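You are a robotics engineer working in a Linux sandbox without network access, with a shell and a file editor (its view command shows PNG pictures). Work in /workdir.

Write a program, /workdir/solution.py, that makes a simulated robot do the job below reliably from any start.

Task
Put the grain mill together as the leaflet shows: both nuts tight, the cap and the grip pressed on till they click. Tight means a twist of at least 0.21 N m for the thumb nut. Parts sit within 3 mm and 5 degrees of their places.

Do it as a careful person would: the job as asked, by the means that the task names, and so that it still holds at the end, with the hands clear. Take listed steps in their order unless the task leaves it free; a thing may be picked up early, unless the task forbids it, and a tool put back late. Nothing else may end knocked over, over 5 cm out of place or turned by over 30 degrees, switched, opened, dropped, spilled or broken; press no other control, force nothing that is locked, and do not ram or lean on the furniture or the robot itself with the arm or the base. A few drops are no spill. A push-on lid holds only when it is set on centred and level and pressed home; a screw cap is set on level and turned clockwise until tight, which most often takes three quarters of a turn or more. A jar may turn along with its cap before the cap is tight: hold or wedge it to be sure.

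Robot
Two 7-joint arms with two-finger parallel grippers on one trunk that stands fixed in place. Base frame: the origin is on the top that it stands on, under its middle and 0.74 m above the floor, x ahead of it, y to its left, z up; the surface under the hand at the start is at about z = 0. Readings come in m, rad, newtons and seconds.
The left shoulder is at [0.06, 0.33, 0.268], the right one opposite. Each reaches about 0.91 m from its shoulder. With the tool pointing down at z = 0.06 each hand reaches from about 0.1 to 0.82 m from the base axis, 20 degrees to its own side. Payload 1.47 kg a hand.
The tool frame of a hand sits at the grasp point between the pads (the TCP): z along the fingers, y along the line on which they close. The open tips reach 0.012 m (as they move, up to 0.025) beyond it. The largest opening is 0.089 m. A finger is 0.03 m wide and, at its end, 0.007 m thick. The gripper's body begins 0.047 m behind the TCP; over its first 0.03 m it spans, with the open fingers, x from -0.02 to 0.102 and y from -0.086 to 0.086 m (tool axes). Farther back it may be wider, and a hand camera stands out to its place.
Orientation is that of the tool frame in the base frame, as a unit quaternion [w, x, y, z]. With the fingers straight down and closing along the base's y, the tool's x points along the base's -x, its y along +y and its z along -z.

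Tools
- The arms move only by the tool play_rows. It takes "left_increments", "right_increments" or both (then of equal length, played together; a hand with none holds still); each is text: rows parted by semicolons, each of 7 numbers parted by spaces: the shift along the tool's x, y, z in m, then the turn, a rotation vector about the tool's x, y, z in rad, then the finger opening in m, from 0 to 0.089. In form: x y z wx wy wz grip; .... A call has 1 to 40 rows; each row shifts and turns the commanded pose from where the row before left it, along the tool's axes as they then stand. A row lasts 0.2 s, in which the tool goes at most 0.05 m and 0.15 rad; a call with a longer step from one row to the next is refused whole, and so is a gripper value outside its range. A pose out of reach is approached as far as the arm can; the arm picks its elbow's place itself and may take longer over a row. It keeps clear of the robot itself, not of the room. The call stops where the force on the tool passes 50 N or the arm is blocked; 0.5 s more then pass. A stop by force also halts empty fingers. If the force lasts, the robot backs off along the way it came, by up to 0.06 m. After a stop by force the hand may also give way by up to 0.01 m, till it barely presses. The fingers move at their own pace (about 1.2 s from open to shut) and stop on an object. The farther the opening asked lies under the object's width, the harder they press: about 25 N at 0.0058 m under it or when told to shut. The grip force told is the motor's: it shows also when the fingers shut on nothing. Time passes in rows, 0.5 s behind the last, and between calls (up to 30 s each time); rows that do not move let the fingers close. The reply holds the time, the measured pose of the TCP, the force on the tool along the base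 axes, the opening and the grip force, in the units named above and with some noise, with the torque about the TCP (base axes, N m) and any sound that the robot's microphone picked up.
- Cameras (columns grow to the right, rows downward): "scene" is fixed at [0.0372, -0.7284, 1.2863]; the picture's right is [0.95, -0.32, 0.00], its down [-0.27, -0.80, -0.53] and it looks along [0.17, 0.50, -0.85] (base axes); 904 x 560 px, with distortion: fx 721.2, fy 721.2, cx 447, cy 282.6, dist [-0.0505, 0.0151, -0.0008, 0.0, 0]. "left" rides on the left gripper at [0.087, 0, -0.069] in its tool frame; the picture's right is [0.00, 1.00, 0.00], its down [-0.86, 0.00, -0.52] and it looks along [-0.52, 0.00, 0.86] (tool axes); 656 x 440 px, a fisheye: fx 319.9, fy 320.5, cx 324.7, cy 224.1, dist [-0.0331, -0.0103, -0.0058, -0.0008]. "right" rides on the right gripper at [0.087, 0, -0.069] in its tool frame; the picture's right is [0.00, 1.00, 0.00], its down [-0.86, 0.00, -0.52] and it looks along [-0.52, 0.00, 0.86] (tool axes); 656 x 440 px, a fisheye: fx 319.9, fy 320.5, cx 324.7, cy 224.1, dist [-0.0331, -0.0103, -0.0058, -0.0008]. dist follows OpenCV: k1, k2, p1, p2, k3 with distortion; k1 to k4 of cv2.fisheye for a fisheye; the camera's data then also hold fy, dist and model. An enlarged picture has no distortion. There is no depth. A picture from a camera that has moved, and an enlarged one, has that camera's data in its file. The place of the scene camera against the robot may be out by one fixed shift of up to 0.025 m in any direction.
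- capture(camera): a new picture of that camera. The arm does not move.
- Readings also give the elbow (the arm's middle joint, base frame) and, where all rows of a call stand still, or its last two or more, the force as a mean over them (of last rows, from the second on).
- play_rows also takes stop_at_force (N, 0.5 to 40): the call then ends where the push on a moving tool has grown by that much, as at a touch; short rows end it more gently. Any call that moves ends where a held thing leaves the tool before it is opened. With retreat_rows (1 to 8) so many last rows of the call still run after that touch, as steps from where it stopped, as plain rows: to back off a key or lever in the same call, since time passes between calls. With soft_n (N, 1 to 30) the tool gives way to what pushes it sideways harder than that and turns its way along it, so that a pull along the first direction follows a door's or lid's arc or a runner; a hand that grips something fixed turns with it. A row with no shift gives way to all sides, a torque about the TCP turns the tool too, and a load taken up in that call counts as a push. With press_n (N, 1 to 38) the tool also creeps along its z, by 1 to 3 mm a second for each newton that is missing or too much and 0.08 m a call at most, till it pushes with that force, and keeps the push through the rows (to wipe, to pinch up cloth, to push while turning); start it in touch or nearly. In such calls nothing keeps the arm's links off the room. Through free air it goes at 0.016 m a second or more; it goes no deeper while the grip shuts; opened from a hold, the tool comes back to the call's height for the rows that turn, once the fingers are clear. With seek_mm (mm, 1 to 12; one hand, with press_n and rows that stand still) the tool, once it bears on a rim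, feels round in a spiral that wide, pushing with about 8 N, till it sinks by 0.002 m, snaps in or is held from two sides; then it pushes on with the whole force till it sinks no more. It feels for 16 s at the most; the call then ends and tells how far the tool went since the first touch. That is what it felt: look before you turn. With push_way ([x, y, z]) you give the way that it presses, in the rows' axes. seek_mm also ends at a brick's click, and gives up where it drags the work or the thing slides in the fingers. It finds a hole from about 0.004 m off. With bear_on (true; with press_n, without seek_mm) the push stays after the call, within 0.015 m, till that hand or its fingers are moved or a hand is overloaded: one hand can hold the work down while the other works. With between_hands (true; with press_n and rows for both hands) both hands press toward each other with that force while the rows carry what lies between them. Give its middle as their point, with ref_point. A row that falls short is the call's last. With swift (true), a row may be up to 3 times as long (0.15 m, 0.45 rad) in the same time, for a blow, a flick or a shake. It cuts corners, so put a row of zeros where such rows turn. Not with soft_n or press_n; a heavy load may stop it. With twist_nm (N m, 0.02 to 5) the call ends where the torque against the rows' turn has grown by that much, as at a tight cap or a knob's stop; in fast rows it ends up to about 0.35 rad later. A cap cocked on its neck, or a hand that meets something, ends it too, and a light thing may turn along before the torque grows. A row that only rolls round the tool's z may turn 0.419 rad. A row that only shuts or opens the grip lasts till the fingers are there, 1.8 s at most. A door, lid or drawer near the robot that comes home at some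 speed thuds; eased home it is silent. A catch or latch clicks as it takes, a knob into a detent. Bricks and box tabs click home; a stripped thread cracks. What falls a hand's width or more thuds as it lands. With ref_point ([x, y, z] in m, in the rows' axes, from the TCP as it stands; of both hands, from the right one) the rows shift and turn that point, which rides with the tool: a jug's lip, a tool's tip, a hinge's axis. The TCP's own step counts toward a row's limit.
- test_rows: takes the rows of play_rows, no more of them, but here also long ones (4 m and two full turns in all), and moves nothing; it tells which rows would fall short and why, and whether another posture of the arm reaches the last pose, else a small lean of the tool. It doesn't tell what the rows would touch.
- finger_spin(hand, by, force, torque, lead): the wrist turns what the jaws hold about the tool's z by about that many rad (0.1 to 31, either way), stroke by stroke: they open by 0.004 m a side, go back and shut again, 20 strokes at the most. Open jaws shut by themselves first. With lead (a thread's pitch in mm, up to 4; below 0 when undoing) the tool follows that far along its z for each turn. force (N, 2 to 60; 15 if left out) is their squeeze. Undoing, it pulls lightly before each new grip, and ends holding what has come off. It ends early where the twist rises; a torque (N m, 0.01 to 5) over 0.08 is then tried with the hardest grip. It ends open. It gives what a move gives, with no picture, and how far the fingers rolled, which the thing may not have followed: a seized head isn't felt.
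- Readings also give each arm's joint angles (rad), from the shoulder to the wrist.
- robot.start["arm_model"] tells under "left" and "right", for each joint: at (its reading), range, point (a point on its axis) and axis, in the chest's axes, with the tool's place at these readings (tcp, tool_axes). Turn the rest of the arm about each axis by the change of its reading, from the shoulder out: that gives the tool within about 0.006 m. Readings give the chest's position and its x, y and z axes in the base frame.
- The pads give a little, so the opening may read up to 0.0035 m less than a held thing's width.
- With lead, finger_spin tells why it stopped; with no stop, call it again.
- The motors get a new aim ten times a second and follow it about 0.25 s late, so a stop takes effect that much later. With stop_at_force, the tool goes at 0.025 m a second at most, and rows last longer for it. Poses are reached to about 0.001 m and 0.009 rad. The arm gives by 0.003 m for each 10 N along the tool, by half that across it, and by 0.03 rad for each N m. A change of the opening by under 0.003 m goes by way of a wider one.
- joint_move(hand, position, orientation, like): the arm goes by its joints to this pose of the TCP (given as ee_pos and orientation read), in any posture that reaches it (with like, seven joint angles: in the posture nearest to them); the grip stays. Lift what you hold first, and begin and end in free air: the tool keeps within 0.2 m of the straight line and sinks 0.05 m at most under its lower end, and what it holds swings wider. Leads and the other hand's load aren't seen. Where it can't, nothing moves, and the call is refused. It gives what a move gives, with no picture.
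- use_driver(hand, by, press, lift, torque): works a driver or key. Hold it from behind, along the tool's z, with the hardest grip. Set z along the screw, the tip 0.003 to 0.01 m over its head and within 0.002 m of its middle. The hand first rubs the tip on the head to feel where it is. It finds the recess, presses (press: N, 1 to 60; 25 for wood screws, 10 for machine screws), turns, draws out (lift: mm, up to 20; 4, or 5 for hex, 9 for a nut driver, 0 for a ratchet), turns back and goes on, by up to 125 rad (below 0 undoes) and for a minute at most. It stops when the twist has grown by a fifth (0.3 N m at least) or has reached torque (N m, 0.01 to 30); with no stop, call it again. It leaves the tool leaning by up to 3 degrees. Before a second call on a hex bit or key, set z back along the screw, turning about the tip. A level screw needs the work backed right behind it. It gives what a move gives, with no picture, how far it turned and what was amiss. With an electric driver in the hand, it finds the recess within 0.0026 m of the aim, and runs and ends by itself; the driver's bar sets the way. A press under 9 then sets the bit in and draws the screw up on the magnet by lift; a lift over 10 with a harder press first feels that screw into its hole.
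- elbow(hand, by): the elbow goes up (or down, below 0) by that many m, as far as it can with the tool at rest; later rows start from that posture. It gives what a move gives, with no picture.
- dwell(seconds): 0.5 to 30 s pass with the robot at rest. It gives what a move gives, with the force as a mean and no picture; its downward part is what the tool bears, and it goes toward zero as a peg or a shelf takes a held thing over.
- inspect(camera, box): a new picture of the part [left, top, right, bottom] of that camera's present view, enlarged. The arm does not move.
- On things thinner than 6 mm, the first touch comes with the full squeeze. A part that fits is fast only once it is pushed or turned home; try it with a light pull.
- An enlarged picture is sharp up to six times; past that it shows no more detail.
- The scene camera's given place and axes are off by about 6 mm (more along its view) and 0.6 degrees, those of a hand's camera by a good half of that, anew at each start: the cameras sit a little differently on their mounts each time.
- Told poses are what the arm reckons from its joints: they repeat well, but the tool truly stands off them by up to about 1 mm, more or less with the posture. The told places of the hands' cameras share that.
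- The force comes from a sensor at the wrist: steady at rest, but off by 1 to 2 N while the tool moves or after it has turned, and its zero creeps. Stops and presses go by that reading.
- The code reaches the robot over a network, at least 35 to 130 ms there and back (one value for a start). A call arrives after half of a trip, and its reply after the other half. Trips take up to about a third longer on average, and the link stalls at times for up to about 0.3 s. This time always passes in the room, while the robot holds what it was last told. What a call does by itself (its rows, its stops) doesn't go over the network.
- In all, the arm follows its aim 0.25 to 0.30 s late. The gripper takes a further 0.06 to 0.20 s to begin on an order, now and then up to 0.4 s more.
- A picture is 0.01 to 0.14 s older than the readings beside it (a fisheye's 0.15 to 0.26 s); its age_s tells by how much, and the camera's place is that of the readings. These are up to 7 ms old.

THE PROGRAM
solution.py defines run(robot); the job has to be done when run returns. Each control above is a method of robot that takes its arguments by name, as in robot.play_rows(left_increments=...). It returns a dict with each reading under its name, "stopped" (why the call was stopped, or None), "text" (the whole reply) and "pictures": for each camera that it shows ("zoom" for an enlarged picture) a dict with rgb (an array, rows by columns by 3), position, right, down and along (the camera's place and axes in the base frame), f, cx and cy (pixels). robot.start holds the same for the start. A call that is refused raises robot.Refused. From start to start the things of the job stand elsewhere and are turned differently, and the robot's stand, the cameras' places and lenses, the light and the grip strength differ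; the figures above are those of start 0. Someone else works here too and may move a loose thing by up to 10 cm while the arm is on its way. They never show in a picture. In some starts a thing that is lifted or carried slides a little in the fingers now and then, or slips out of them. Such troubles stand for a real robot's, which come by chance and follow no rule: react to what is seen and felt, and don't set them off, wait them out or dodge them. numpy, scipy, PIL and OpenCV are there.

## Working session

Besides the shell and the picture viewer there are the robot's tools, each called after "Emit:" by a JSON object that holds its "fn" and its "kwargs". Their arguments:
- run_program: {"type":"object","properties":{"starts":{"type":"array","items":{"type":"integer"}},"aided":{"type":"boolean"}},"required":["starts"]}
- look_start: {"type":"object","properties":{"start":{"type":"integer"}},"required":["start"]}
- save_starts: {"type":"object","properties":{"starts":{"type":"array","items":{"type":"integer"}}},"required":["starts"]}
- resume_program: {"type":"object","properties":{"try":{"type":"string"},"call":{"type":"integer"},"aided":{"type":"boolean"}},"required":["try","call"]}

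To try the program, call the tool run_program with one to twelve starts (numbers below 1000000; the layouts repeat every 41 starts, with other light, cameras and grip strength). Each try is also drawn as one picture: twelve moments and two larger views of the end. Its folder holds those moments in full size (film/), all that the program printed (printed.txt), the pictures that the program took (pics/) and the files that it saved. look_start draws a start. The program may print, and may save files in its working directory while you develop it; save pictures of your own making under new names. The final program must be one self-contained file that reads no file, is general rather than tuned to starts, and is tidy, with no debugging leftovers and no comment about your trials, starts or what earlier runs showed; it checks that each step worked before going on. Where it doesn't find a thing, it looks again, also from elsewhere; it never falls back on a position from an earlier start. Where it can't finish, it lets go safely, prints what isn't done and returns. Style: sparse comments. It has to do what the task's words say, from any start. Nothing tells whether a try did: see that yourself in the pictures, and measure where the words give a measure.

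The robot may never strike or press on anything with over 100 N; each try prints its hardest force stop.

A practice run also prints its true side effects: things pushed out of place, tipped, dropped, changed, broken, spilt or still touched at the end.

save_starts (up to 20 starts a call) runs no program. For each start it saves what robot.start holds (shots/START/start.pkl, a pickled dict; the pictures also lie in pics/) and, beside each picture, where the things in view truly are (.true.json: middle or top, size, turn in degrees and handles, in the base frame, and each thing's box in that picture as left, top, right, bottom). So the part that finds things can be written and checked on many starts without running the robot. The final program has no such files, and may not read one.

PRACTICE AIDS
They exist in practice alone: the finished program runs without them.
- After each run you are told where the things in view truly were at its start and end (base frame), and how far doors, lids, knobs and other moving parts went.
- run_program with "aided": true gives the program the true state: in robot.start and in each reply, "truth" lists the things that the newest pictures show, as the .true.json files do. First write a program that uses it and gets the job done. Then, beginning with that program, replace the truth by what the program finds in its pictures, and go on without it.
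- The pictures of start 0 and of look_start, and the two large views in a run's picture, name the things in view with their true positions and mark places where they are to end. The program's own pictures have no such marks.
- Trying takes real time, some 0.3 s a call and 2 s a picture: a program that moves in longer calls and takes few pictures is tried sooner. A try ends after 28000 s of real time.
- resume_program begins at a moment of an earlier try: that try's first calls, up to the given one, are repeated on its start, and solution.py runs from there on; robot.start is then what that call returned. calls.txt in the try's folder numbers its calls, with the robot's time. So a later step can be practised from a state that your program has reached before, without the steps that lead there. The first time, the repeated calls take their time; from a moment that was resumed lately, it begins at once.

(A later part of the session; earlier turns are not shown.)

```bash
cd /workdir && cat src/d_vision.py src/e_kin.py src/f_arm.py
```

```text
# ---------------------------------------------------------------- vision

def ramp(values, low, high):
    return np.clip((values - low) / (high - low), 0, 1)


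def colour_cast(rgb):
    """The camera's tint, taken from the grey table and walls."""
    log = np.log(rgb[:300:2, 80:-80:2].reshape(-1, 3) + 16.0)
    log -= log.mean(1, keepdims=True)
    cast = np.median(log, axis=0)
    for share in (70, 55, 40):
        away = norm(log - cast, axis=1)
        cast = np.median(log[away <= np.percentile(away, share)], axis=0)
    return cast


class View:
    """A hand camera's picture, with the pose of the hand that took it."""

    def __init__(self, picture, arm):
        self.arm, self.tool, self.fingers = arm, arm.pose.copy(), gripper(round(arm.width))
        self.lens = picture
        self.load = [(arm.load.shape, arm.pose @ arm.hold)] if arm.load else []
        self.size = np.array(picture['rgb'].shape[1::-1])
        self.log = cv2.GaussianBlur(np.log(picture['rgb'].astype(np.float32) + 16), (0, 0), 0.8)
        self.grain = max(0.012, 1.5 * float(np.median(norm(self.log[2::4, ::4] - self.log[:-2:4, ::4], axis=2))))

    @property
    def camera(self):
        return self.tool @ self.arm.mount

    def pixels(self, points):
        return project(self.lens, apply(inv(self.camera), points))

    def edges(self, shape, pose, blockers=()):
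        """The edge points and tangents of shape that this picture can show, in the shape's frame."""
        eye = self.camera[:3, 3]
        points, tangents, seen = shape.outline(apply(inv(pose), eye))
        world = apply(pose, points)
        uv = self.pixels(world)
        seen = seen & ((uv > 4) & (uv < self.size - 5)).all(1)
        load = [held for held in self.load if held[0] is not shape]
        for solid, place in ((shape, pose), (self.fingers, self.tool), *load, *blockers):
            back = inv(place)
            seen &= ~solid.hides(apply(back, eye), apply(back, world), 0.25 if solid is not self.fingers else -0.3)
        return points[seen], tangents[seen]

    def steps(self, uv, normals, reach):
        """Offsets (px) and strengths of the changes of colour across each edge point."""
        along = np.arange(-reach - 2, reach + 3)
        grid = uv[:, None] + along[:, None] * normals[:, None]
        side = normals[:, None, ::-1] * (1, -1)
        profile = np.mean([sample(self.log, grid + k * side) for k in (-3, -1.5, 0, 1.5, 3)], axis=0)
        slope = norm(profile[:, 2:] - profile[:, :-2], axis=2) / 2
        a, b, c = slope[:, :-2], slope[:, 1:-1], slope[:, 2:]
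        peak = (b >= a) & (b > c)
        offsets = along[2:-2] + peak * 0.5 * (a - c) / np.minimum(a - 2 * b + c, -1e-9)
        return offsets, peak * b * b / (b * b + self.grain ** 2)

    def tint(self, colour, log):
        """How much each pixel has the named colour, 0 to 1."""
        red, green, blue = np.moveaxis(log - self.arm.cast, -1, 0)
        a, b = red - green, green - blue
        if colour == 'wood':
            return ramp(a, 0.06, 0.12) * ramp(b, 0.06, 0.12) * ramp(b - 2.2 * a, 0.2, 0.05)
        if colour == 'brass':
            return ramp(b - 1.5 * a, 0.03, 0.15) * ramp(a, -0.12, -0.04) * ramp(b, 0.08, 0.2)
        if colour == 'red':
            return ramp(a - 2 * abs(b), 0.1, 0.25)
        if colour == 'green':
            return ramp(-a, 0.08, 0.16)
        neutral = ramp(np.hypot(a, b), 0.25, 0.15)
        if colour == 'black':
            return neutral * ramp(np.median(self.log[::8, ::8, 1]) - green, 0.05, 0.4)
        return neutral if colour == 'grey' else np.ones_like(a)

    def colour_match(self, part, pose):
        world, back = apply(pose, part.probes), inv(self.tool)
        world = world[~self.fingers.hides(self.arm.mount[:3, 3], apply(back, world))]
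        return float(self.tint(part.colour, sample(self.log, self.pixels(world)[None])).mean()) if len(world) else 0.0


def project(lens, points):
    across = np.maximum(norm(points[..., :2], axis=-1, keepdims=True), 1e-9)
    angle = np.arctan2(across, points[..., 2:])
    if lens.get('model') == 'fisheye':
        bent = angle * np.polyval([*lens['dist'][::-1], 1], np.minimum(angle, 1.1) ** 2)
    else:
        bent = np.tan(np.minimum(angle, 1.5))
    return points[..., :2] * (bent / across) * (lens['f'], lens.get('fy', lens['f'])) + (lens['cx'], lens['cy'])


def sample(image, uv):
    return cv2.remap(image, uv.astype(np.float32), None, cv2.INTER_LINEAR, borderMode=cv2.BORDER_REPLICATE)


def search(view, part, poses, reach, cell, count=3):
    """Slides each of the poses over the table by up to reach; gives the best (score, pose) pairs."""
    eye, centre = view.camera[:3, 3], apply(poses[0], (0, 0, part.face))
    wide = reach > 60
    margin = int(1.3 * norm(part.shape.hull[:, :2], axis=1).max() / cell) + 4 + (0 if wide else int(20 / cell))
    span = np.arange(-margin - int(reach / cell), margin + int(reach / cell) + 1) * cell
    plane = centre + np.stack(np.broadcast_arrays(span[None], span[:, None], 0), -1)
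    coarse = cell * view.lens['f'] / norm(centre - eye)
    patch = sample(cv2.GaussianBlur(view.log, (0, 0), max(0.3, 0.35 * coarse)), view.pixels(plane))
    gy, gx = np.gradient(patch, axis=(0, 1))
    energy = (gx * gx + gy * gy).sum(2) + 0.06 ** 2
    field = np.dstack([(gx * gx - gy * gy).sum(2) / energy, 2 * (gx * gy).sum(2) / energy,
                       view.tint(part.colour, patch)]).astype(np.float32)

    def flatten(points):
        flat = points if wide else eye + (points - eye) * (centre[2] - eye[2]) / (points[:, 2:] - eye[2])
        return (flat - centre)[:, :2] / cell + margin

    best, which = -9.0, 0
    for index, pose in enumerate(poses):
        if wide:
            level = abs(part.shape.points[:, 2] - part.face) < 4.5
            points, tangents = part.shape.points[level], part.shape.tangents[level]
            probes = part.probes[abs(part.probes[:, 2] - part.face) < 15]
        else:
            (points, tangents), probes = view.edges(part.shape, pose), part.probes
        at = flatten(apply(pose, points))
        tx, ty = unit(flatten(apply(pose, points + 0.1 * tangents)) - at).T
        kernel = np.zeros((2 * margin + 1, 2 * margin + 1, 3), np.float32)
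        for where, values in ((at, np.c_[ty * ty - tx * tx, -2 * tx * ty, 0 * tx]),
                              (flatten(apply(pose, probes)), np.tile((0, 0, 1), (len(probes), 1)))):
            inside = (abs(where - margin) < margin).all(1)
            u, v = where[inside].round().astype(int).T
            np.add.at(kernel, (v, u), values[inside] * 0.5 / max(8, len(u)))
        score = cv2.matchTemplate(field, kernel, cv2.TM_CCORR)
        best, which = np.maximum(best, score), np.where(score > best, index, which)
    found = []
    for _ in range(count):
        v, u = np.unravel_index(best.argmax(), best.shape)
        found.append((float(best[v, u]), shift(span[u + margin], span[v + margin]) @ poses[which[v, u]]))
        cv2.circle(best, (int(u), int(v)), int((20 if wide else 3) / cell) + 1, -9.0, -1)
    return found


def contrast(views, bright, dark, offsets):
    """The offset at which the bright points stand out most against the dark ones, with its score."""
    score = 0
    for view in views:
        a, b = (sample(view.log, view.pixels(offsets[:, None] + p)) - view.arm.cast for p in (bright, dark))
        score = score + np.tanh(4 * (a.min(2) - b.min(2))).mean(1) / len(views)
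    return score.max(), offsets[score.argmax()]


def adjust(sights, model, spread, widths):
    """Least squares on edges. sights: (view, points, tangents); model(values) gives each sight's pose in
    its camera; spread: how far each value is expected to stray from 0; widths: search widths in mm.
    Gives the values and, for each sight, the share of its edges that were met."""
    values, spread = np.zeros(len(spread)), np.asarray(spread, float)
    free = np.flatnonzero(spread)
    for width in widths:
        poses = model(values)
        nudged = [model(values + 0.01 * np.eye(len(values))[i]) for i in free]
        H, g, shares = np.diag(spread[free] ** -2.0), -values[free] / spread[free] ** 2, []
        for k, (view, points, tangents) in enumerate(sights):
            local = apply(poses[k], points)
            uv = project(view.lens, local)
            normals = unit(project(view.lens, apply(poses[k], points + 0.1 * tangents)) - uv)[:, ::-1] * (1, -1)
            scale = view.lens['f'] / np.median(local[:, 2])
            sigma = max(width * scale, 1.0)
            offsets, strengths = view.steps(uv, normals, int(2.5 * sigma) + 1)
            weights = strengths * np.exp(-0.5 * (offsets / sigma) ** 2)
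            error, weight = offsets[np.arange(len(uv)), weights.argmax(1)], weights.max(1)
            J = np.array([((project(view.lens, apply(n[k], points)) - uv) * normals).sum(1) / 0.01 for n in nudged])
            trust = weight / max(sigma, 0.3 * scale) ** 2
            H, g = H + (J * trust) @ J.T, g + (J * trust) @ error
            shares.append(float(weight.mean()))
        values[free] += np.linalg.solve(H, g)
    return values, shares


def narrowing(width):
    return np.r_[np.geomspace(width, 0.2, 8), 0.2, 0.2]


def fit(views, shape, pose, spread, width=1.5, pivot=None, blockers=()):
    """Moves pose till the shape's edges meet the pictures'. spread counts in the frame pivot."""
    pivot = shift(*pose[:3, 3]) if pivot is None else pivot
    sights = [(view, *view.edges(shape, pose, blockers)) for view in views]
    sights = [sight for sight in sights if len(sight[1]) >= 10]
    if not sights:
        return 0.0, pose
    before, after = [inv(sight[0].camera) @ pivot for sight in sights], inv(pivot) @ pose
    values, shares = adjust(sights, lambda v: [b @ twist(v) @ after for b in before], spread, narrowing(width))
    return float(np.mean(shares)), pivot @ twist(values) @ after


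def best_of(results):
    return max(results, key=lambda result: result[0])


# ---------------------------------------------------------------- kinematics

class Chain:
    """An arm's joints. All methods work on batches."""

    def __init__(self, start, side):
        model = start['arm_model'][side]
        chest = shift(*np.multiply(start['chest position'], 1000))
        self.at = np.array(model['at'])
        self.low, self.high = np.array(model['range']).T
        self.axes = unit(np.array(model['axis']))
        self.points = apply(chest, np.multiply(model['point'], 1000))
        self.tool = chest @ shift(*np.multiply(model['tcp'], 1000))
        self.tool[:3, :3] = np.transpose(model['tool_axes'])
        self.skews = np.array([np.cross(np.eye(3), a) for a in self.axes])
        self.shoulder = self.points[0]

    def links(self, q):
        d = (np.atleast_2d(q) - self.at)[:, :, None, None]
        steps = np.tile(np.eye(4), (len(d), 7, 1, 1))
        steps[..., :3, :3] += np.sin(d) * self.skews + (1 - np.cos(d)) * (self.skews @ self.skews)
        steps[..., :3, 3] = self.points - (steps[..., :3, :3] @ self.points[:, :, None])[..., 0]
        for i in range(1, 7):
            steps[:, i] = steps[:, i - 1] @ steps[:, i]
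        return steps

    def forward(self, q):
        """The tool's pose, and each joint's point and axis."""
        links = self.links(q)
        points = (links[..., :3, :3] @ self.points[:, :, None])[..., 0] + links[..., :3, 3]
        return links[:, 6] @ self.tool, points, (links[..., :3, :3] @ self.axes[:, :, None])[..., 0]

    def solve(self, poses, q, rounds=25, keep_swivel=True):
        """Joint angles near q for the poses, and how far (rad) they are from a limit; -1 if out of reach."""
        q = np.array(q, float)
        for _ in range(rounds):
            tool, points, axes = self.forward(q)
            spin = Rotation.from_matrix(poses[:, :3, :3] @ tool[:, :3, :3].transpose(0, 2, 1)).as_rotvec()
            error = np.c_[(poses[:, :3, 3] - tool[:, :3, 3]) / 300, spin]
            J = np.concatenate([np.cross(axes, tool[:, None, :3, 3] - points) / 300, axes], 2)
            J[:, 2] *= not keep_swivel
            step = (J @ np.linalg.solve(J.transpose(0, 2, 1) @ J + 1e-3 * np.eye(6), error[..., None]))[..., 0]
            q += step / np.maximum(1, abs(step).max(1, keepdims=True) / 0.4)
            q[:, 3] = q[:, 3].clip(0.5, 3.4)
        q[:, ::2] = wrap(q[:, ::2], 2 * np.pi)
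        room = np.minimum(np.minimum(q - self.low, self.high - q).min(1), q[:, 3] - 0.6)
        return q, np.where(abs(error).max(1) < 2e-3, room, -1)

    def postures(self, poses, swivel):
        """Elbow-up solutions with the third joint set to swivel."""
        sign = np.sign(self.axes[0, 2])
        wrist = poses[:, :3, 3] - 247 * poses[:, :3, 2] - self.shoulder
        bearing = np.arctan2(wrist[:, 1], wrist[:, 0])
        q = np.tile([0, -0.1, 0, 2.1, 0, 1.1, 0], (len(poses), 1))
        q[:, 0], q[:, 2] = sign * bearing - swivel, swivel
        q[:, 6] = sign * (bearing - np.arctan2(poses[:, 1, 1], poses[:, 0, 1]) - np.pi / 2)
        return self.solve(poses, q)


# ---------------------------------------------------------------- the arms

class Lost(Trouble):
    """A part is not where it was thought to be."""


# link, centre in the zero posture (from the right shoulder) and radius of the balls that fill an arm
LINK_BALLS = np.array([
    (0, 0, 0, 0, 56), (1, 0, 72, 0, 56), (1, 0, 72, 80, 55), (1, 0, 20, 150, 55), (2, 0, -10, 215, 54),
    (2, 10, -50, 265, 54), (2, 52, -72, 293, 52), (3, 52, 0, 293, 52), (3, 10, -72, 340, 50),
    (3, -25, -55, 390, 48), (3, -25, 0, 395, 50), (3, -25, 0, 465, 48), (4, -25, -30, 530, 38),
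    (4, -25, -58, 580, 36), (4, -25, -52, 635, 46), (5, -25, 10, 635, 50), (5, -101, 0, 625, 48),
    (5, -101, 0, 690, 45), (5, -101, 0, 725, 42)], float)
HAND_BALLS = np.array([(0, -45, -50, 45), (0, 45, -50, 45), (88, 0, -84, 24)], float)
BALL_RADII = np.r_[LINK_BALLS[:, 4], HAND_BALLS[:, 3]]


class Arm:
    """One arm: its readings, its camera and its plain moves."""

    def __init__(self, robot, side):
        self.robot, self.side, self.sign = robot, side, 1 if side == 'left' else -1
        self.chain = Chain(robot.start, side)
        self.read(robot.start)
        self.aim, self.grip = self.pose.copy(), OPEN
        self.mount, self.base = MOUNT.copy(), None
        self.lens = robot.start['pictures'][side]
        self.cast = colour_cast(self.lens['rgb'])
        self.load, self.hold = None, None
        self.ball_links = np.r_[LINK_BALLS[:, 0].astype(int), 6, 6, 6]
        zero = self.chain.links(np.zeros(7))[0]
        centres = [apply(inv(zero[link]), self.chain.shoulder + centre * (1, -self.sign, 1))
                   for link, centre in zip(self.ball_links, LINK_BALLS[:, 1:4])]
        self.ball_centres = np.vstack([centres, apply(self.chain.tool, HAND_BALLS[:, :3])])

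    def balls(self, q):
        links = self.chain.links(q)[:, self.ball_links]
        return (links[..., :3, :3] @ self.ball_centres[:, :, None])[..., 0] + links[..., :3, 3]

    def read(self, reply):
        self.reply = reply
        self.pose = shift(*np.multiply(reply[self.side + '_ee_pos'], 1000))
        self.pose[:3, :3] = Rotation.from_quat(np.roll(reply[self.side + '_orientation'], -1)).as_matrix()
        self.q = np.array(reply[self.side + '_joint angles'])
        self.width = 1000 * reply[self.side + '_grip_width']
        self.force = np.array(reply[self.side + '_contact_force'])

    def capture(self):
        time.sleep(0.2)
        return View(self.robot.capture(camera=self.side)['pictures'][self.side], self)

    def zoom(self, point, radius):
        local = apply(inv(self.pose @ self.mount), point)
        size = np.array(self.lens['rgb'].shape[1::-1])
        half = np.clip(self.lens['f'] * np.arctan2(radius, norm(local)), 40, size[0] / 2)
        half = np.minimum(half, size / 2)
        centre = project(self.lens, local).clip(half, size - half)
        time.sleep(0.2)
        box = [int(v) for v in (*(centre - half), *(centre + half))]
        return View(self.robot.inspect(camera=self.side, box=box)['pictures']['zoom'], self)

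    def play(self, poses, **options):
        """Plays one row to each pose. True if the call ran to its end."""
        rows = []
        for pose in poses:
            step = inv(self.aim) @ pose
            rows.append(' '.join(f'{v:.6f}' for v in (*step[:3, 3] / 1000, *np.radians(rotvec(step)), self.grip / 1000)))
            self.aim = pose
        self.read(self.robot.play_rows(**{self.side + '_increments': ';'.join(rows)}, **options))
        if self.reply['stopped'] or 'press_n' in options or 'soft_n' in options:
            self.aim = self.pose.copy()
        return not self.reply['stopped']

    def move(self, *goals, step=35.0, **options):
        """Straight moves through the goals. True if nothing stopped them."""
        poses = [self.aim]
        for goal, length in zip(goals, np.broadcast_to(step, len(goals))):
            poses += between(poses[-1], goal, length)
        return self.follow(poses[1:], **options)

    def follow(self, poses, **options):
        return all(self.play(poses[i:i + 40], **options) for i in range(0, len(poses), 40))

        self.grip = float(np.clip(opening, 0, OPEN))
        self.play([self.aim])

    def press(self, force, way=(0, 0, -1), rows=4, **options):
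        way = [float(v) for v in self.aim[:3, :3].T @ way]
        self.play([self.aim] * rows, press_n=force, push_way=way, **options)

    def swing(self, pose, q):
        quaternion = np.roll(Rotation.from_matrix(pose[:3, :3]).as_quat(), 1)
        try:
            self.read(self.robot.joint_move(hand=self.side, position=(pose[:3, 3] / 1000).tolist(),
                                            orientation=quaternion.tolist(), like=q.tolist()))
        except self.robot.Refused:
            return False
        self.aim = self.pose.copy() if self.reply['stopped'] else pose
        return not self.reply['stopped']


def between(start, goal, step):
    """Poses along the straight way, at most step and 8 degrees apart."""
    way, spin = goal[:3, 3] - start[:3, 3], rotvec(inv(start) @ goal)
    n = int(max(1, np.ceil(norm(way) / step), np.ceil(norm(spin) / 8)))
    return [shift(*way * k) @ start @ turn(*spin * k) for k in np.arange(1, n + 1) / n]
```

```bash
cd /workdir && cat src/g_room.py
```

```text
# ---------------------------------------------------------------- the room

SWIVELS = np.array([0, 0.3, -0.3, 0.6, -0.6, 1, -1])
CRUISE = 275  # height of the tool between two places


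def distances(points, obstacles, limit):
    """How far each point is from the nearest obstacle, up to limit."""
    nearest = np.full(len(points), float(limit))
    low, high = points.min(0), points.max(0)
    for shape, pose in obstacles:
        middle = apply(pose, shape.middle)
        if norm(middle - middle.clip(low, high)) < shape.radius + limit:
            local = (points - pose[:3, 3]) @ pose[:3, :3]
            near = np.maximum(shape.low - local, local - shape.high).max(1) < nearest
            if near.any():
                nearest[near] = np.minimum(nearest[near], shape.distance(local[near]))
    return nearest


def robot_stand(arms):
    pole = Shape().drum(50, 0, 85).box((-135, 65), both(30), (80, 102))
    shapes = [pole.solid(np.vstack([ring(20, 100), ring(20, 900, -143)]))]
    for x, y, _ in (arm.chain.shoulder for arm in arms):
        shapes.append(Shape().drum(64, 0, 12, x, y).drum(48, 12, 215, x, y)
                      .box((x - 85, x), (y - 25, y + 25), (0, 70)))
    return [(shape, np.eye(4)) for shape in shapes]


def raised(pose, height):
    return shift(z=max(0.0, height - pose[2, 3])) @ pose


@dataclass
class Stance:
    """A way down to a piece of work: tool poses from the highest on, and the joint angles at the highest."""
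    cost: float
    arm: Arm
    leg: np.ndarray
    q: np.ndarray


def cheapest(stances):
    best = min(stances, key=lambda stance: stance.cost)
    if best.cost == np.inf:
        raise Trouble('no free way to it')
    return best


class Room:
    """What stands where, and the arms' ways among it."""

    def __init__(self, robot):
        self.arms = [Arm(robot, side) for side in ('left', 'right')]
        self.mill, self.rack = make_mill(), make_rack()
        self.parts = [make_drawer(), make_bush(), make_bed(), make_spindle(), make_runner(), make_worm(),
                      make_case(), make_hopper(), *map(make_pillar, RODS), make_bridge(), *map(make_nut, RODS),
                      make_crank(), make_cap(), make_grip()]
        self.fixtures = robot_stand(self.arms)
        self.corner = np.array([2000.0, 2000.0])

    def part(self, name):
        return next(part for part in self.parts if part.name == name)

    def obstacles(self, *ignored):
        ignored += tuple(arm.load for arm in self.arms)
        return self.fixtures + [(thing.shape, thing.pose) for thing in (self.mill, self.rack, *self.parts)
                                if thing.pose is not None and thing not in ignored]

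    def other(self, arm):
        return self.arms[arm is self.arms[0]]

    def rest(self, arm):
        """Where the arm waits while the other one works."""
        x, y, _ = arm.chain.shoulder
        out = min(250 * arm.sign, self.corner[1] - 160 - y)
        pose = hand_at((x + np.sqrt(320 ** 2 - out ** 2), y + out, 390), 180)
        return Stance(0, arm, pose[None], arm.chain.postures(pose[None], 0)[0][0])

    def hand_gap(self, tools, cloud, obstacles, limit=15):
        return distances(np.vstack([apply(tool, cloud) for tool in tools]), obstacles, limit).min()

    def arm_gaps(self, arm, q, other_q):
        """For each posture, the gap between the arm's links and all else."""
        balls, others = arm.balls(q), self.other(arm).balls(other_q)[0]
        gaps = distances(balls[:, 2:-3].reshape(-1, 3), self.obstacles(), 130).reshape(len(balls), -1)
        mutual = norm(balls[:, :, None] - others, axis=3) - BALL_RADII - BALL_RADII[:, None]
        own = norm(balls[:, 14:, None] - balls[:, None, :4], axis=3) - BALL_RADII[:4] - BALL_RADII[14:, None]
        return np.min([(gaps - BALL_RADII[2:-3]).min(1), mutual.min((1, 2)) - 10, own.min((1, 2))], axis=0)

    def stances(self, arm, legs, costs=0.0):
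        """For each leg, the best posture in which the arm can follow it."""
        legs, costs = np.array(legs), np.zeros(len(legs)) + costs
        stances = [Stance(np.inf, arm, leg, None) for leg in legs]
        open_legs = np.flatnonzero(costs < np.inf)
        if not len(open_legs):
            return stances
        poses, swivel = np.repeat(legs[open_legs], len(SWIVELS), 0), np.tile(SWIVELS, len(open_legs))
        waiting = self.rest(self.other(arm)).q
        q, slack = arm.chain.postures(poses[:, -1], swivel)
        gap = self.arm_gaps(arm, q, waiting)
        for k in reversed(range(poses.shape[1] - 1)):
            lower, (q, more) = q, arm.chain.solve(poses[:, k], q, 12)
            slack = np.minimum(slack, np.where(abs(q - lower).max(1) < 2, more, -1))
            gap = np.minimum(gap, self.arm_gaps(arm, q, waiting))
        wrist = poses[:, -1, :2, 3] - 247 * poses[:, -1, :2, 2] - arm.chain.shoulder[:2]
        cost = (1.5 * abs(swivel) + 4 * ramp(slack, 0.6, 0.1) + 4 * ramp(gap, 60, 10)
                + 3 * ramp(abs(norm(wrist, axis=1) - 390), 80, 350))
        cost = np.where((slack > 0.08) & (gap > 10), cost, np.inf).reshape(len(open_legs), -1)
        for i, row, postures in zip(open_legs, cost, q.reshape(len(open_legs), -1, 7)):
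            stances[i] = Stance(costs[i] + row.min(), arm, legs[i], postures[row.argmin()])
        return stances

    def crowding(self, leg, opening, obstacles):
        """The cost of the hand's nearness to the obstacles along a leg."""
        cloud = gripper(opening).cloud
        gap = self.hand_gap(leg[-1:], cloud, obstacles)
        for upper, lower in zip(leg, leg[1:]):
            if gap > 0.3:
                gap = min(gap, self.hand_gap(between(lower, upper, 45), cloud[::2], obstacles))
        return 8 * ramp(gap, 12, 0) ** 2 if gap > 0.3 else np.inf

    def sweep(self, arm, start, goal):
        """Tool poses and joint angles of an even move of the joints."""
        count = int((abs(goal - start) * (1, 1, 1, 1, 0.6, 0.6, 0.25)).max() / 0.06) + 3
        q = np.linspace(start, goal, count)
        return arm.chain.forward(q)[0], q

    def passable(self, arm, start, goal):
        tools, q = self.sweep(arm, start, goal)
        cloud = gripper(round(arm.width)).cloud[::4]
        if arm.load:
            cloud = np.vstack([cloud, apply(arm.hold, arm.load.shape.cloud[::3])])
        points = np.vstack([apply(tool, cloud) for tool in tools])
        hand = np.minimum(distances(points, self.obstacles(), 30), points[:, 2] - 70).reshape(len(q), -1).min(1)
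        links = self.arm_gaps(arm, q, self.other(arm).q)
        return all(gaps.min() > min(25, gaps[0] - 3, gaps[-1] - 3) for gaps in (hand, links))

    def routes(self, arm, goal):
        yield [goal]
        spots = corners((260, 380, 480), arm.sign * np.array([0, 160, 300, 440]), (330, 430))
        vias = self.stances(arm, [[hand_at(spot, yaw)] for spot in spots for yaw in range(0, 360, 60)])
        vias = [(via.cost + norm(via.q - arm.q) + norm(via.q - goal), via.q) for via in vias if via.cost < np.inf]
        for _, q in sorted(vias, key=lambda via: via[0]):
            yield [q, goal]

    def swing(self, arm, goal, pose=None):
        """Moves by the joints, in pieces short enough for the tool to keep near a straight line."""
        tools, q = self.sweep(arm, arm.q, goal)
        way = tools[:, :3, 3]
        bulge = norm(way - np.linspace(way[0], way[-1], len(way)), axis=1).max()
        if bulge > 130 or way[:, 2].min() < way[[0, -1], 2].min() - 30:
            return self.swing(arm, q[len(q) // 2]) and self.swing(arm, goal, pose)
        return arm.swing(tools[-1] if pose is None else pose, goal)

    def travel(self, stance):
        arm = stance.arm
        if abs(arm.q - stance.q).max() < 0.1 and norm(arm.pose[:3, 3] - stance.leg[0][:3, 3]) < 3:
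            return
        clear = (route for route in self.routes(arm, stance.q)
                 if all(self.passable(arm, a, b) for a, b in zip([arm.q, *route], route)))
        for route in itertools.islice(clear, 4):
            if all(self.swing(arm, q) for q in route[:-1]) and self.swing(arm, stance.q, stance.leg[0]):
                return
        raise Trouble(f'the {arm.side} arm finds no way')

    def go(self, stance):
        """Brings the stance's arm to the top of its leg, with the other one out of the way."""
        self.travel(self.rest(self.other(stance.arm)))
        self.travel(stance)
        return stance.arm
```

```bash
cd /workdir && cat src/h_eyes.py
```

```text
# ---------------------------------------------------------------- finding things

RACK_PLACES = {'spindle': [shift(-85, 0, 10)], 'pillar': [shift(0, 0, 8), shift(75, 0, 8)],
               'bridge bar': [shift(0, 60, 20)]}
SURE = 0.4  # least score of a part that counts as found


class Eyes:
    """Finds and measures things with the hand cameras."""

    def __init__(self, room):
        self.room = room

    def find_mill(self):
        room, mill = self.room, self.room.mill
        views = [View(arm.lens, arm) for arm in room.arms]
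        for x, arm in itertools.product((330, 230, 430, None), room.arms):
            guesses = [search(view, mill, [mill.lying(300, 0, yaw) for yaw in range(-98, -81, 4)], 250, 2.5, 1)[0]
                       for view in views]
            score, guess = best_of(guesses)
            if score > 0.5:
                mill.pose = best_of([fit([view], mill.shape, guess, (9, 9, 0, 0, 0, 2), 3) for view in views])[1]
                return self.find_surroundings(views)
            if x:
                room.travel(cheapest(room.stances(arm, [[hand_at((x, 130 * arm.sign, 400))]])))
                views.append(arm.capture())
        raise Trouble('the base of the mill was not found')

    def find_surroundings(self, views):
        """The two walls show as dark lines at the table's edge, the leaflet by its white margin."""
        room, origin = self.room, self.room.mill.pose[:3, 3]
        for axis, (out, along) in enumerate(itertools.permutations(np.eye(3)[:2])):
            line = np.arange(50, 400, 15)[:, None] * along
            offsets = origin + np.arange(330, 750, 4)[:, None] * out
            foot = contrast(views, np.vstack([line + 25 * out, line - 25 * out]), np.vstack([line, line]), offsets)[1]
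            room.corner[axis] = foot[axis] - 15
            room.fixtures.append((Shape().box((0, 500), both(1500), (0, 1500)),
                                  shift(*room.corner[axis] * out) @ turn(z=90 * axis)))
        margins = [Shape().frame((-grow, 305 + grow), both(214 + grow), 0, 12).points for grow in (-4, 7)]
        offsets = origin + corners(np.arange(120, 290, 5), np.arange(-420, -40, 5), (0,))
        stands = [turn(z=yaw) @ turn(y=-59) for yaw in range(-12, 13, 3)]
        _, foot, stand = best_of([(*contrast(views, *(apply(stand, m) for m in margins), offsets), stand)
                                  for stand in stands])
        room.fixtures.append((Shape().box((0, 315), both(224), (-150, 5)), shift(*foot) @ stand))

    def calibrate(self, arm):
        """Finds how the camera sits on the hand, from views of the mill's base from four sides."""
        room, mill = self.room, self.room.mill
        deck, views = apply(mill.pose, (0, 0, DECK)), []
        for yaw, tilt in ((45, 0), (135, 0), (225, 0), (315, 0), (0, 32)):
            hands = [(hand_at(deck, yaw + more, tilt), abs(more) / 15) for more in range(-45, 46, 15)]
            legs = [[hand @ shift(z=-back) for back in (230, 170)] for hand, _ in hands]
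            costs = [cost + room.crowding(leg, OPEN, room.obstacles()) for leg, (_, cost) in zip(legs, hands)]
            with contextlib.suppress(Trouble):
                stance = cheapest(room.stances(arm, legs, costs))
                views.append(room.go(stance).zoom(deck + (0, 0, 30), 130))
                if yaw in (135, 315):
                    arm.move(stance.leg[1])
                    views.append(arm.zoom(deck + (0, 0, 30), 130))
        self.align(arm, views)

    def align(self, arm, views):
        mill, seen = self.room.mill, []
        level = mill.lying(*mill.pose[:2, 3], heading(mill.pose))
        for view in views:
            guess = search(view, mill, [mill.pose @ turn(z=a) for a in (-1.5, 0, 1.5)], 25, 1.2, 1)[0][1]
            score, pose = fit([view], mill.shape, guess, (5, 5, 4, 1, 1, 2), 2)
            if score > SURE:
                seen.append((view, inv(view.camera) @ pose))
        marks = corners(both(60), both(40), (DECK, 150))
        spread = (5, 5, 9, 0.6, 0.6, 0.6, 9, 9, 0.3, 0.03, 0.03, 2)

        def misses(v):
            gaps = [apply(view.tool @ MOUNT @ twist(v[:6]) @ local, marks) - apply(level @ twist(v[6:]), marks)
                    for view, local in seen]
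            return np.r_[np.ravel(gaps), v / spread]

        def model(v):
            mount, base = MOUNT @ twist(rough[:6] + v[:6]), level @ twist(rough[6:] + v[6:12])
            return [inv(view.tool @ twist(w) @ mount) @ base for view, w in zip(views, v[12:].reshape(-1, 6))]

        if len(seen) < 4:
            raise Trouble(f'the {arm.side} camera could not be calibrated')
        rough = least_squares(misses, np.zeros(12), loss='soft_l1').x
        arm.mount = MOUNT @ twist(rough[:6])
        sights = [(view, *view.edges(mill.shape, level @ twist(rough[6:]))) for view in views]
        play = [np.repeat((0.15, 0.03), 3) * (1 if lean(view.tool) > 170 else 3) for view in views]
        values = rough + adjust(sights, model, np.r_[spread, np.ravel(play)], narrowing(1))[0][:12]
        arm.mount, mill.pose = MOUNT @ twist(values[:6]), level @ twist(values[6:])
        arm.base = mill.pose

    def look_at(self, point, distance=300.0, side=None):
        """Brings a hand over the point, the camera toward side if one is asked for."""
        room, obstacles, stances = self.room, self.room.obstacles(), []
        legs, costs = [], []
        for yaw, tilt in itertools.product(range(0, 360, 30), (0, -15, -35, 15)):
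            hand = hand_at(point, yaw, tilt) @ shift(z=-distance)
            ray = np.linspace(apply(hand, MOUNT[:3, 3]), point, 20)[:-4]
            cost = room.crowding([hand], OPEN, obstacles) + abs(tilt + 5) / 15
            cost += 5 * (distances(ray, obstacles, 9).min() < 8) + (abs(wrap(yaw - side)) / 30 if side else 0)
            legs.append([hand])
            costs.append(cost)
        for arm in room.arms:
            stances += [s for s in room.stances(arm, legs, costs) if s.cost < np.inf]
        for stance in sorted(stances, key=lambda s: s.cost + 0.4 * norm(s.q - s.arm.q))[:3]:
            with contextlib.suppress(Trouble):
                return room.go(stance)
        raise Trouble('no hand can look there')

    def judge(self, view, part, guess, width=1.0):
        """Fits a part that lies loose. Gives a score and its pose."""
        tip = 1.0 if part.name in RACK_PLACES else 0.1
        spread = (5, 5, 3, 3, 5, 9) if part.slant else (3, 3, 0.4, tip, tip, 9 * bool(part.period))
        score, pose = fit([view], part.shape, guess, spread, width, guess, self.room.obstacles(part))
        return score * (0.4 + 0.6 * view.colour_match(part, pose)), pose

    def examine(self, view, part, spot, reach=10.0):
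        """The best pose of the part near the spot, turned in any way."""
        cell = float(np.clip(part.shape.radius / 45, 0.4, 1.2))
        guesses = search(view, part, [part.lying(*spot[:2], yaw) for yaw in part.yaws(4 * cell)], reach, cell)
        return best_of([self.judge(view, part, guess, 2.5 * cell) for _, guess in guesses])

    def free(self, part, pose):
        """False where the part would stand inside something else."""
        others = self.room.obstacles(part, self.room.rack)
        core = part.shape.middle + 0.8 * (part.shape.cloud[::3] - part.shape.middle)
        return np.mean(distances(apply(pose, core), others, 1) < 0) < 0.25

    def scan(self, arm, centre, reach, wanted):
        """Searches the table round centre for those of the wanted things that have no pose."""
        view, hints = arm.capture(), []
        for part in wanted:
            if part.pose is None:
                cell = float(np.clip(part.shape.radius / 25, 1.4, 2.5))
                poses = [part.lying(*centre[:2], yaw) for yaw in part.yaws(3.5 * cell)]
                hints += [(score, part, pose) for score, pose in search(view, part, poses, reach, cell)]
        for hint, part, guess in sorted(hints, key=lambda hint: -hint[0]):
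            if hint > 0.45 and part.pose is None and self.free(part, guess):
                close = arm.zoom(apply(guess, part.shape.middle), part.shape.radius + 20)
                score, pose = self.examine(close, part, guess[:3, 3])
                if score > SURE and self.free(part, pose):
                    self.settle(part, pose)

    def settle(self, thing, pose):
        thing.pose = pose
        if thing is self.room.rack:
            for name, places in RACK_PLACES.items():
                for part, place in zip((p for p in self.room.parts if p.name == name), places):
                    part.pose = part.pose if part.fitted else pose @ place

    def survey(self, wanted, first=()):
        """Looks over the table, spot by spot and then again from other sides, till all wanted things are found."""
        x, y = self.room.mill.pose[:2, 3]
        spots = [(x + dx, y + dy) for dx, dy in ((20, -280), (-170, -160), (170, -40), (-170, 130), (10, 330),
                                                 (210, 250), (-180, 430), (-150, -450), (140, -450), (240, 450))]
        for side, distance in ((None, 340), (180, 280), (90, 280), (360, 280)):
            for spot in (*first, *spots):
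                if all(part.pose is not None for part in wanted):
                    return
                with contextlib.suppress(Trouble):
                    self.scan(self.look_at((*spot[:2], 0), distance, side), spot, 190, wanted)

    def explore(self):
        room = self.room
        self.find_mill()
        for arm in room.arms:
            self.calibrate(arm)
        self.survey([room.rack, *(part for part in room.parts if part.name not in RACK_PLACES)])

    def close_up(self, arm, part, pose, margin=10.0):
        return arm.zoom(apply(pose, part.shape.middle), 1.1 * part.shape.radius + margin)

    def track(self, arm, part):
        """Measures a loose part anew. It may have been moved in the meantime."""
        view = self.close_up(arm, part, part.pose, 15)
        results = [self.judge(view, part, part.pose, 1.5)]
        if results[0][0] < 0.6 and part.name in RACK_PLACES:
            results += [self.judge(view, part, shift(*way) @ part.pose, 1.5) for way in ring(2.5, 0, n=6)]
        elif results[0][0] < 0.6:
            results.append(self.examine(view, part, part.pose[:3, 3]))
        score, pose = best_of(results)
        if score < 0.8 * SURE:
            raise Lost('it is no longer where it was')
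        part.pose = min((pose @ t for t in part.turns), key=lambda p: norm(rotvec(inv(part.pose) @ p)))

    def sight_load(self, arm):
        """Measures how the part sits in the fingers."""
        part, pose = arm.load, arm.pose @ arm.hold
        view = self.close_up(arm, part, pose)
        spread = (0.7, 0.3, 0.7, 0.3, 1.5, 1.0)
        results = [fit([view], part.shape, shift(z=-drop) @ pose, spread, 1.2, arm.pose) for drop in (0, 3, 6, 9)]
        score, pose = best_of([(results[0][0] + 0.05, results[0][1]), *results[1:]])
        if score > SURE:
            arm.hold = inv(arm.pose) @ pose
        return score

    def sight_mill(self, arm, views):
        """Measures where the mill, with all that is on it, stands by this arm's present reckoning."""
        room, mill = self.room, self.room.mill
        score, pose = fit(views, mill.shape, arm.base, (0.7, 0.7, 0.5, 0.05, 0.05, 0.2), 1.2,
                          arm.base @ shift(z=DECK), room.obstacles(mill))
        change = (pose if score > SURE else arm.base) @ inv(mill.pose)
        for thing in (mill, *(part for part in room.parts if part.fitted)):
            thing.pose = change @ thing.pose
        return score

    def sight_fitted(self, part, views, spread=(0.5, 0.5, 1.5, 1.5, 1.5, 3)):
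        spread = np.multiply(spread, (1, 1, 1, 1, 1, bool(part.period)))
        tilts = [np.eye(4)] + [turn(*way) for way in ring(1.1, 0, n=6) if part.name == 'spindle']
        score, pose = best_of([fit(views, part.shape, part.pose @ tilt, spread, 1.2, part.pose,
                                   self.room.obstacles(part)) for tilt in tilts])
        if score > 0.8 * SURE:
            part.pose = pose
        return score
```

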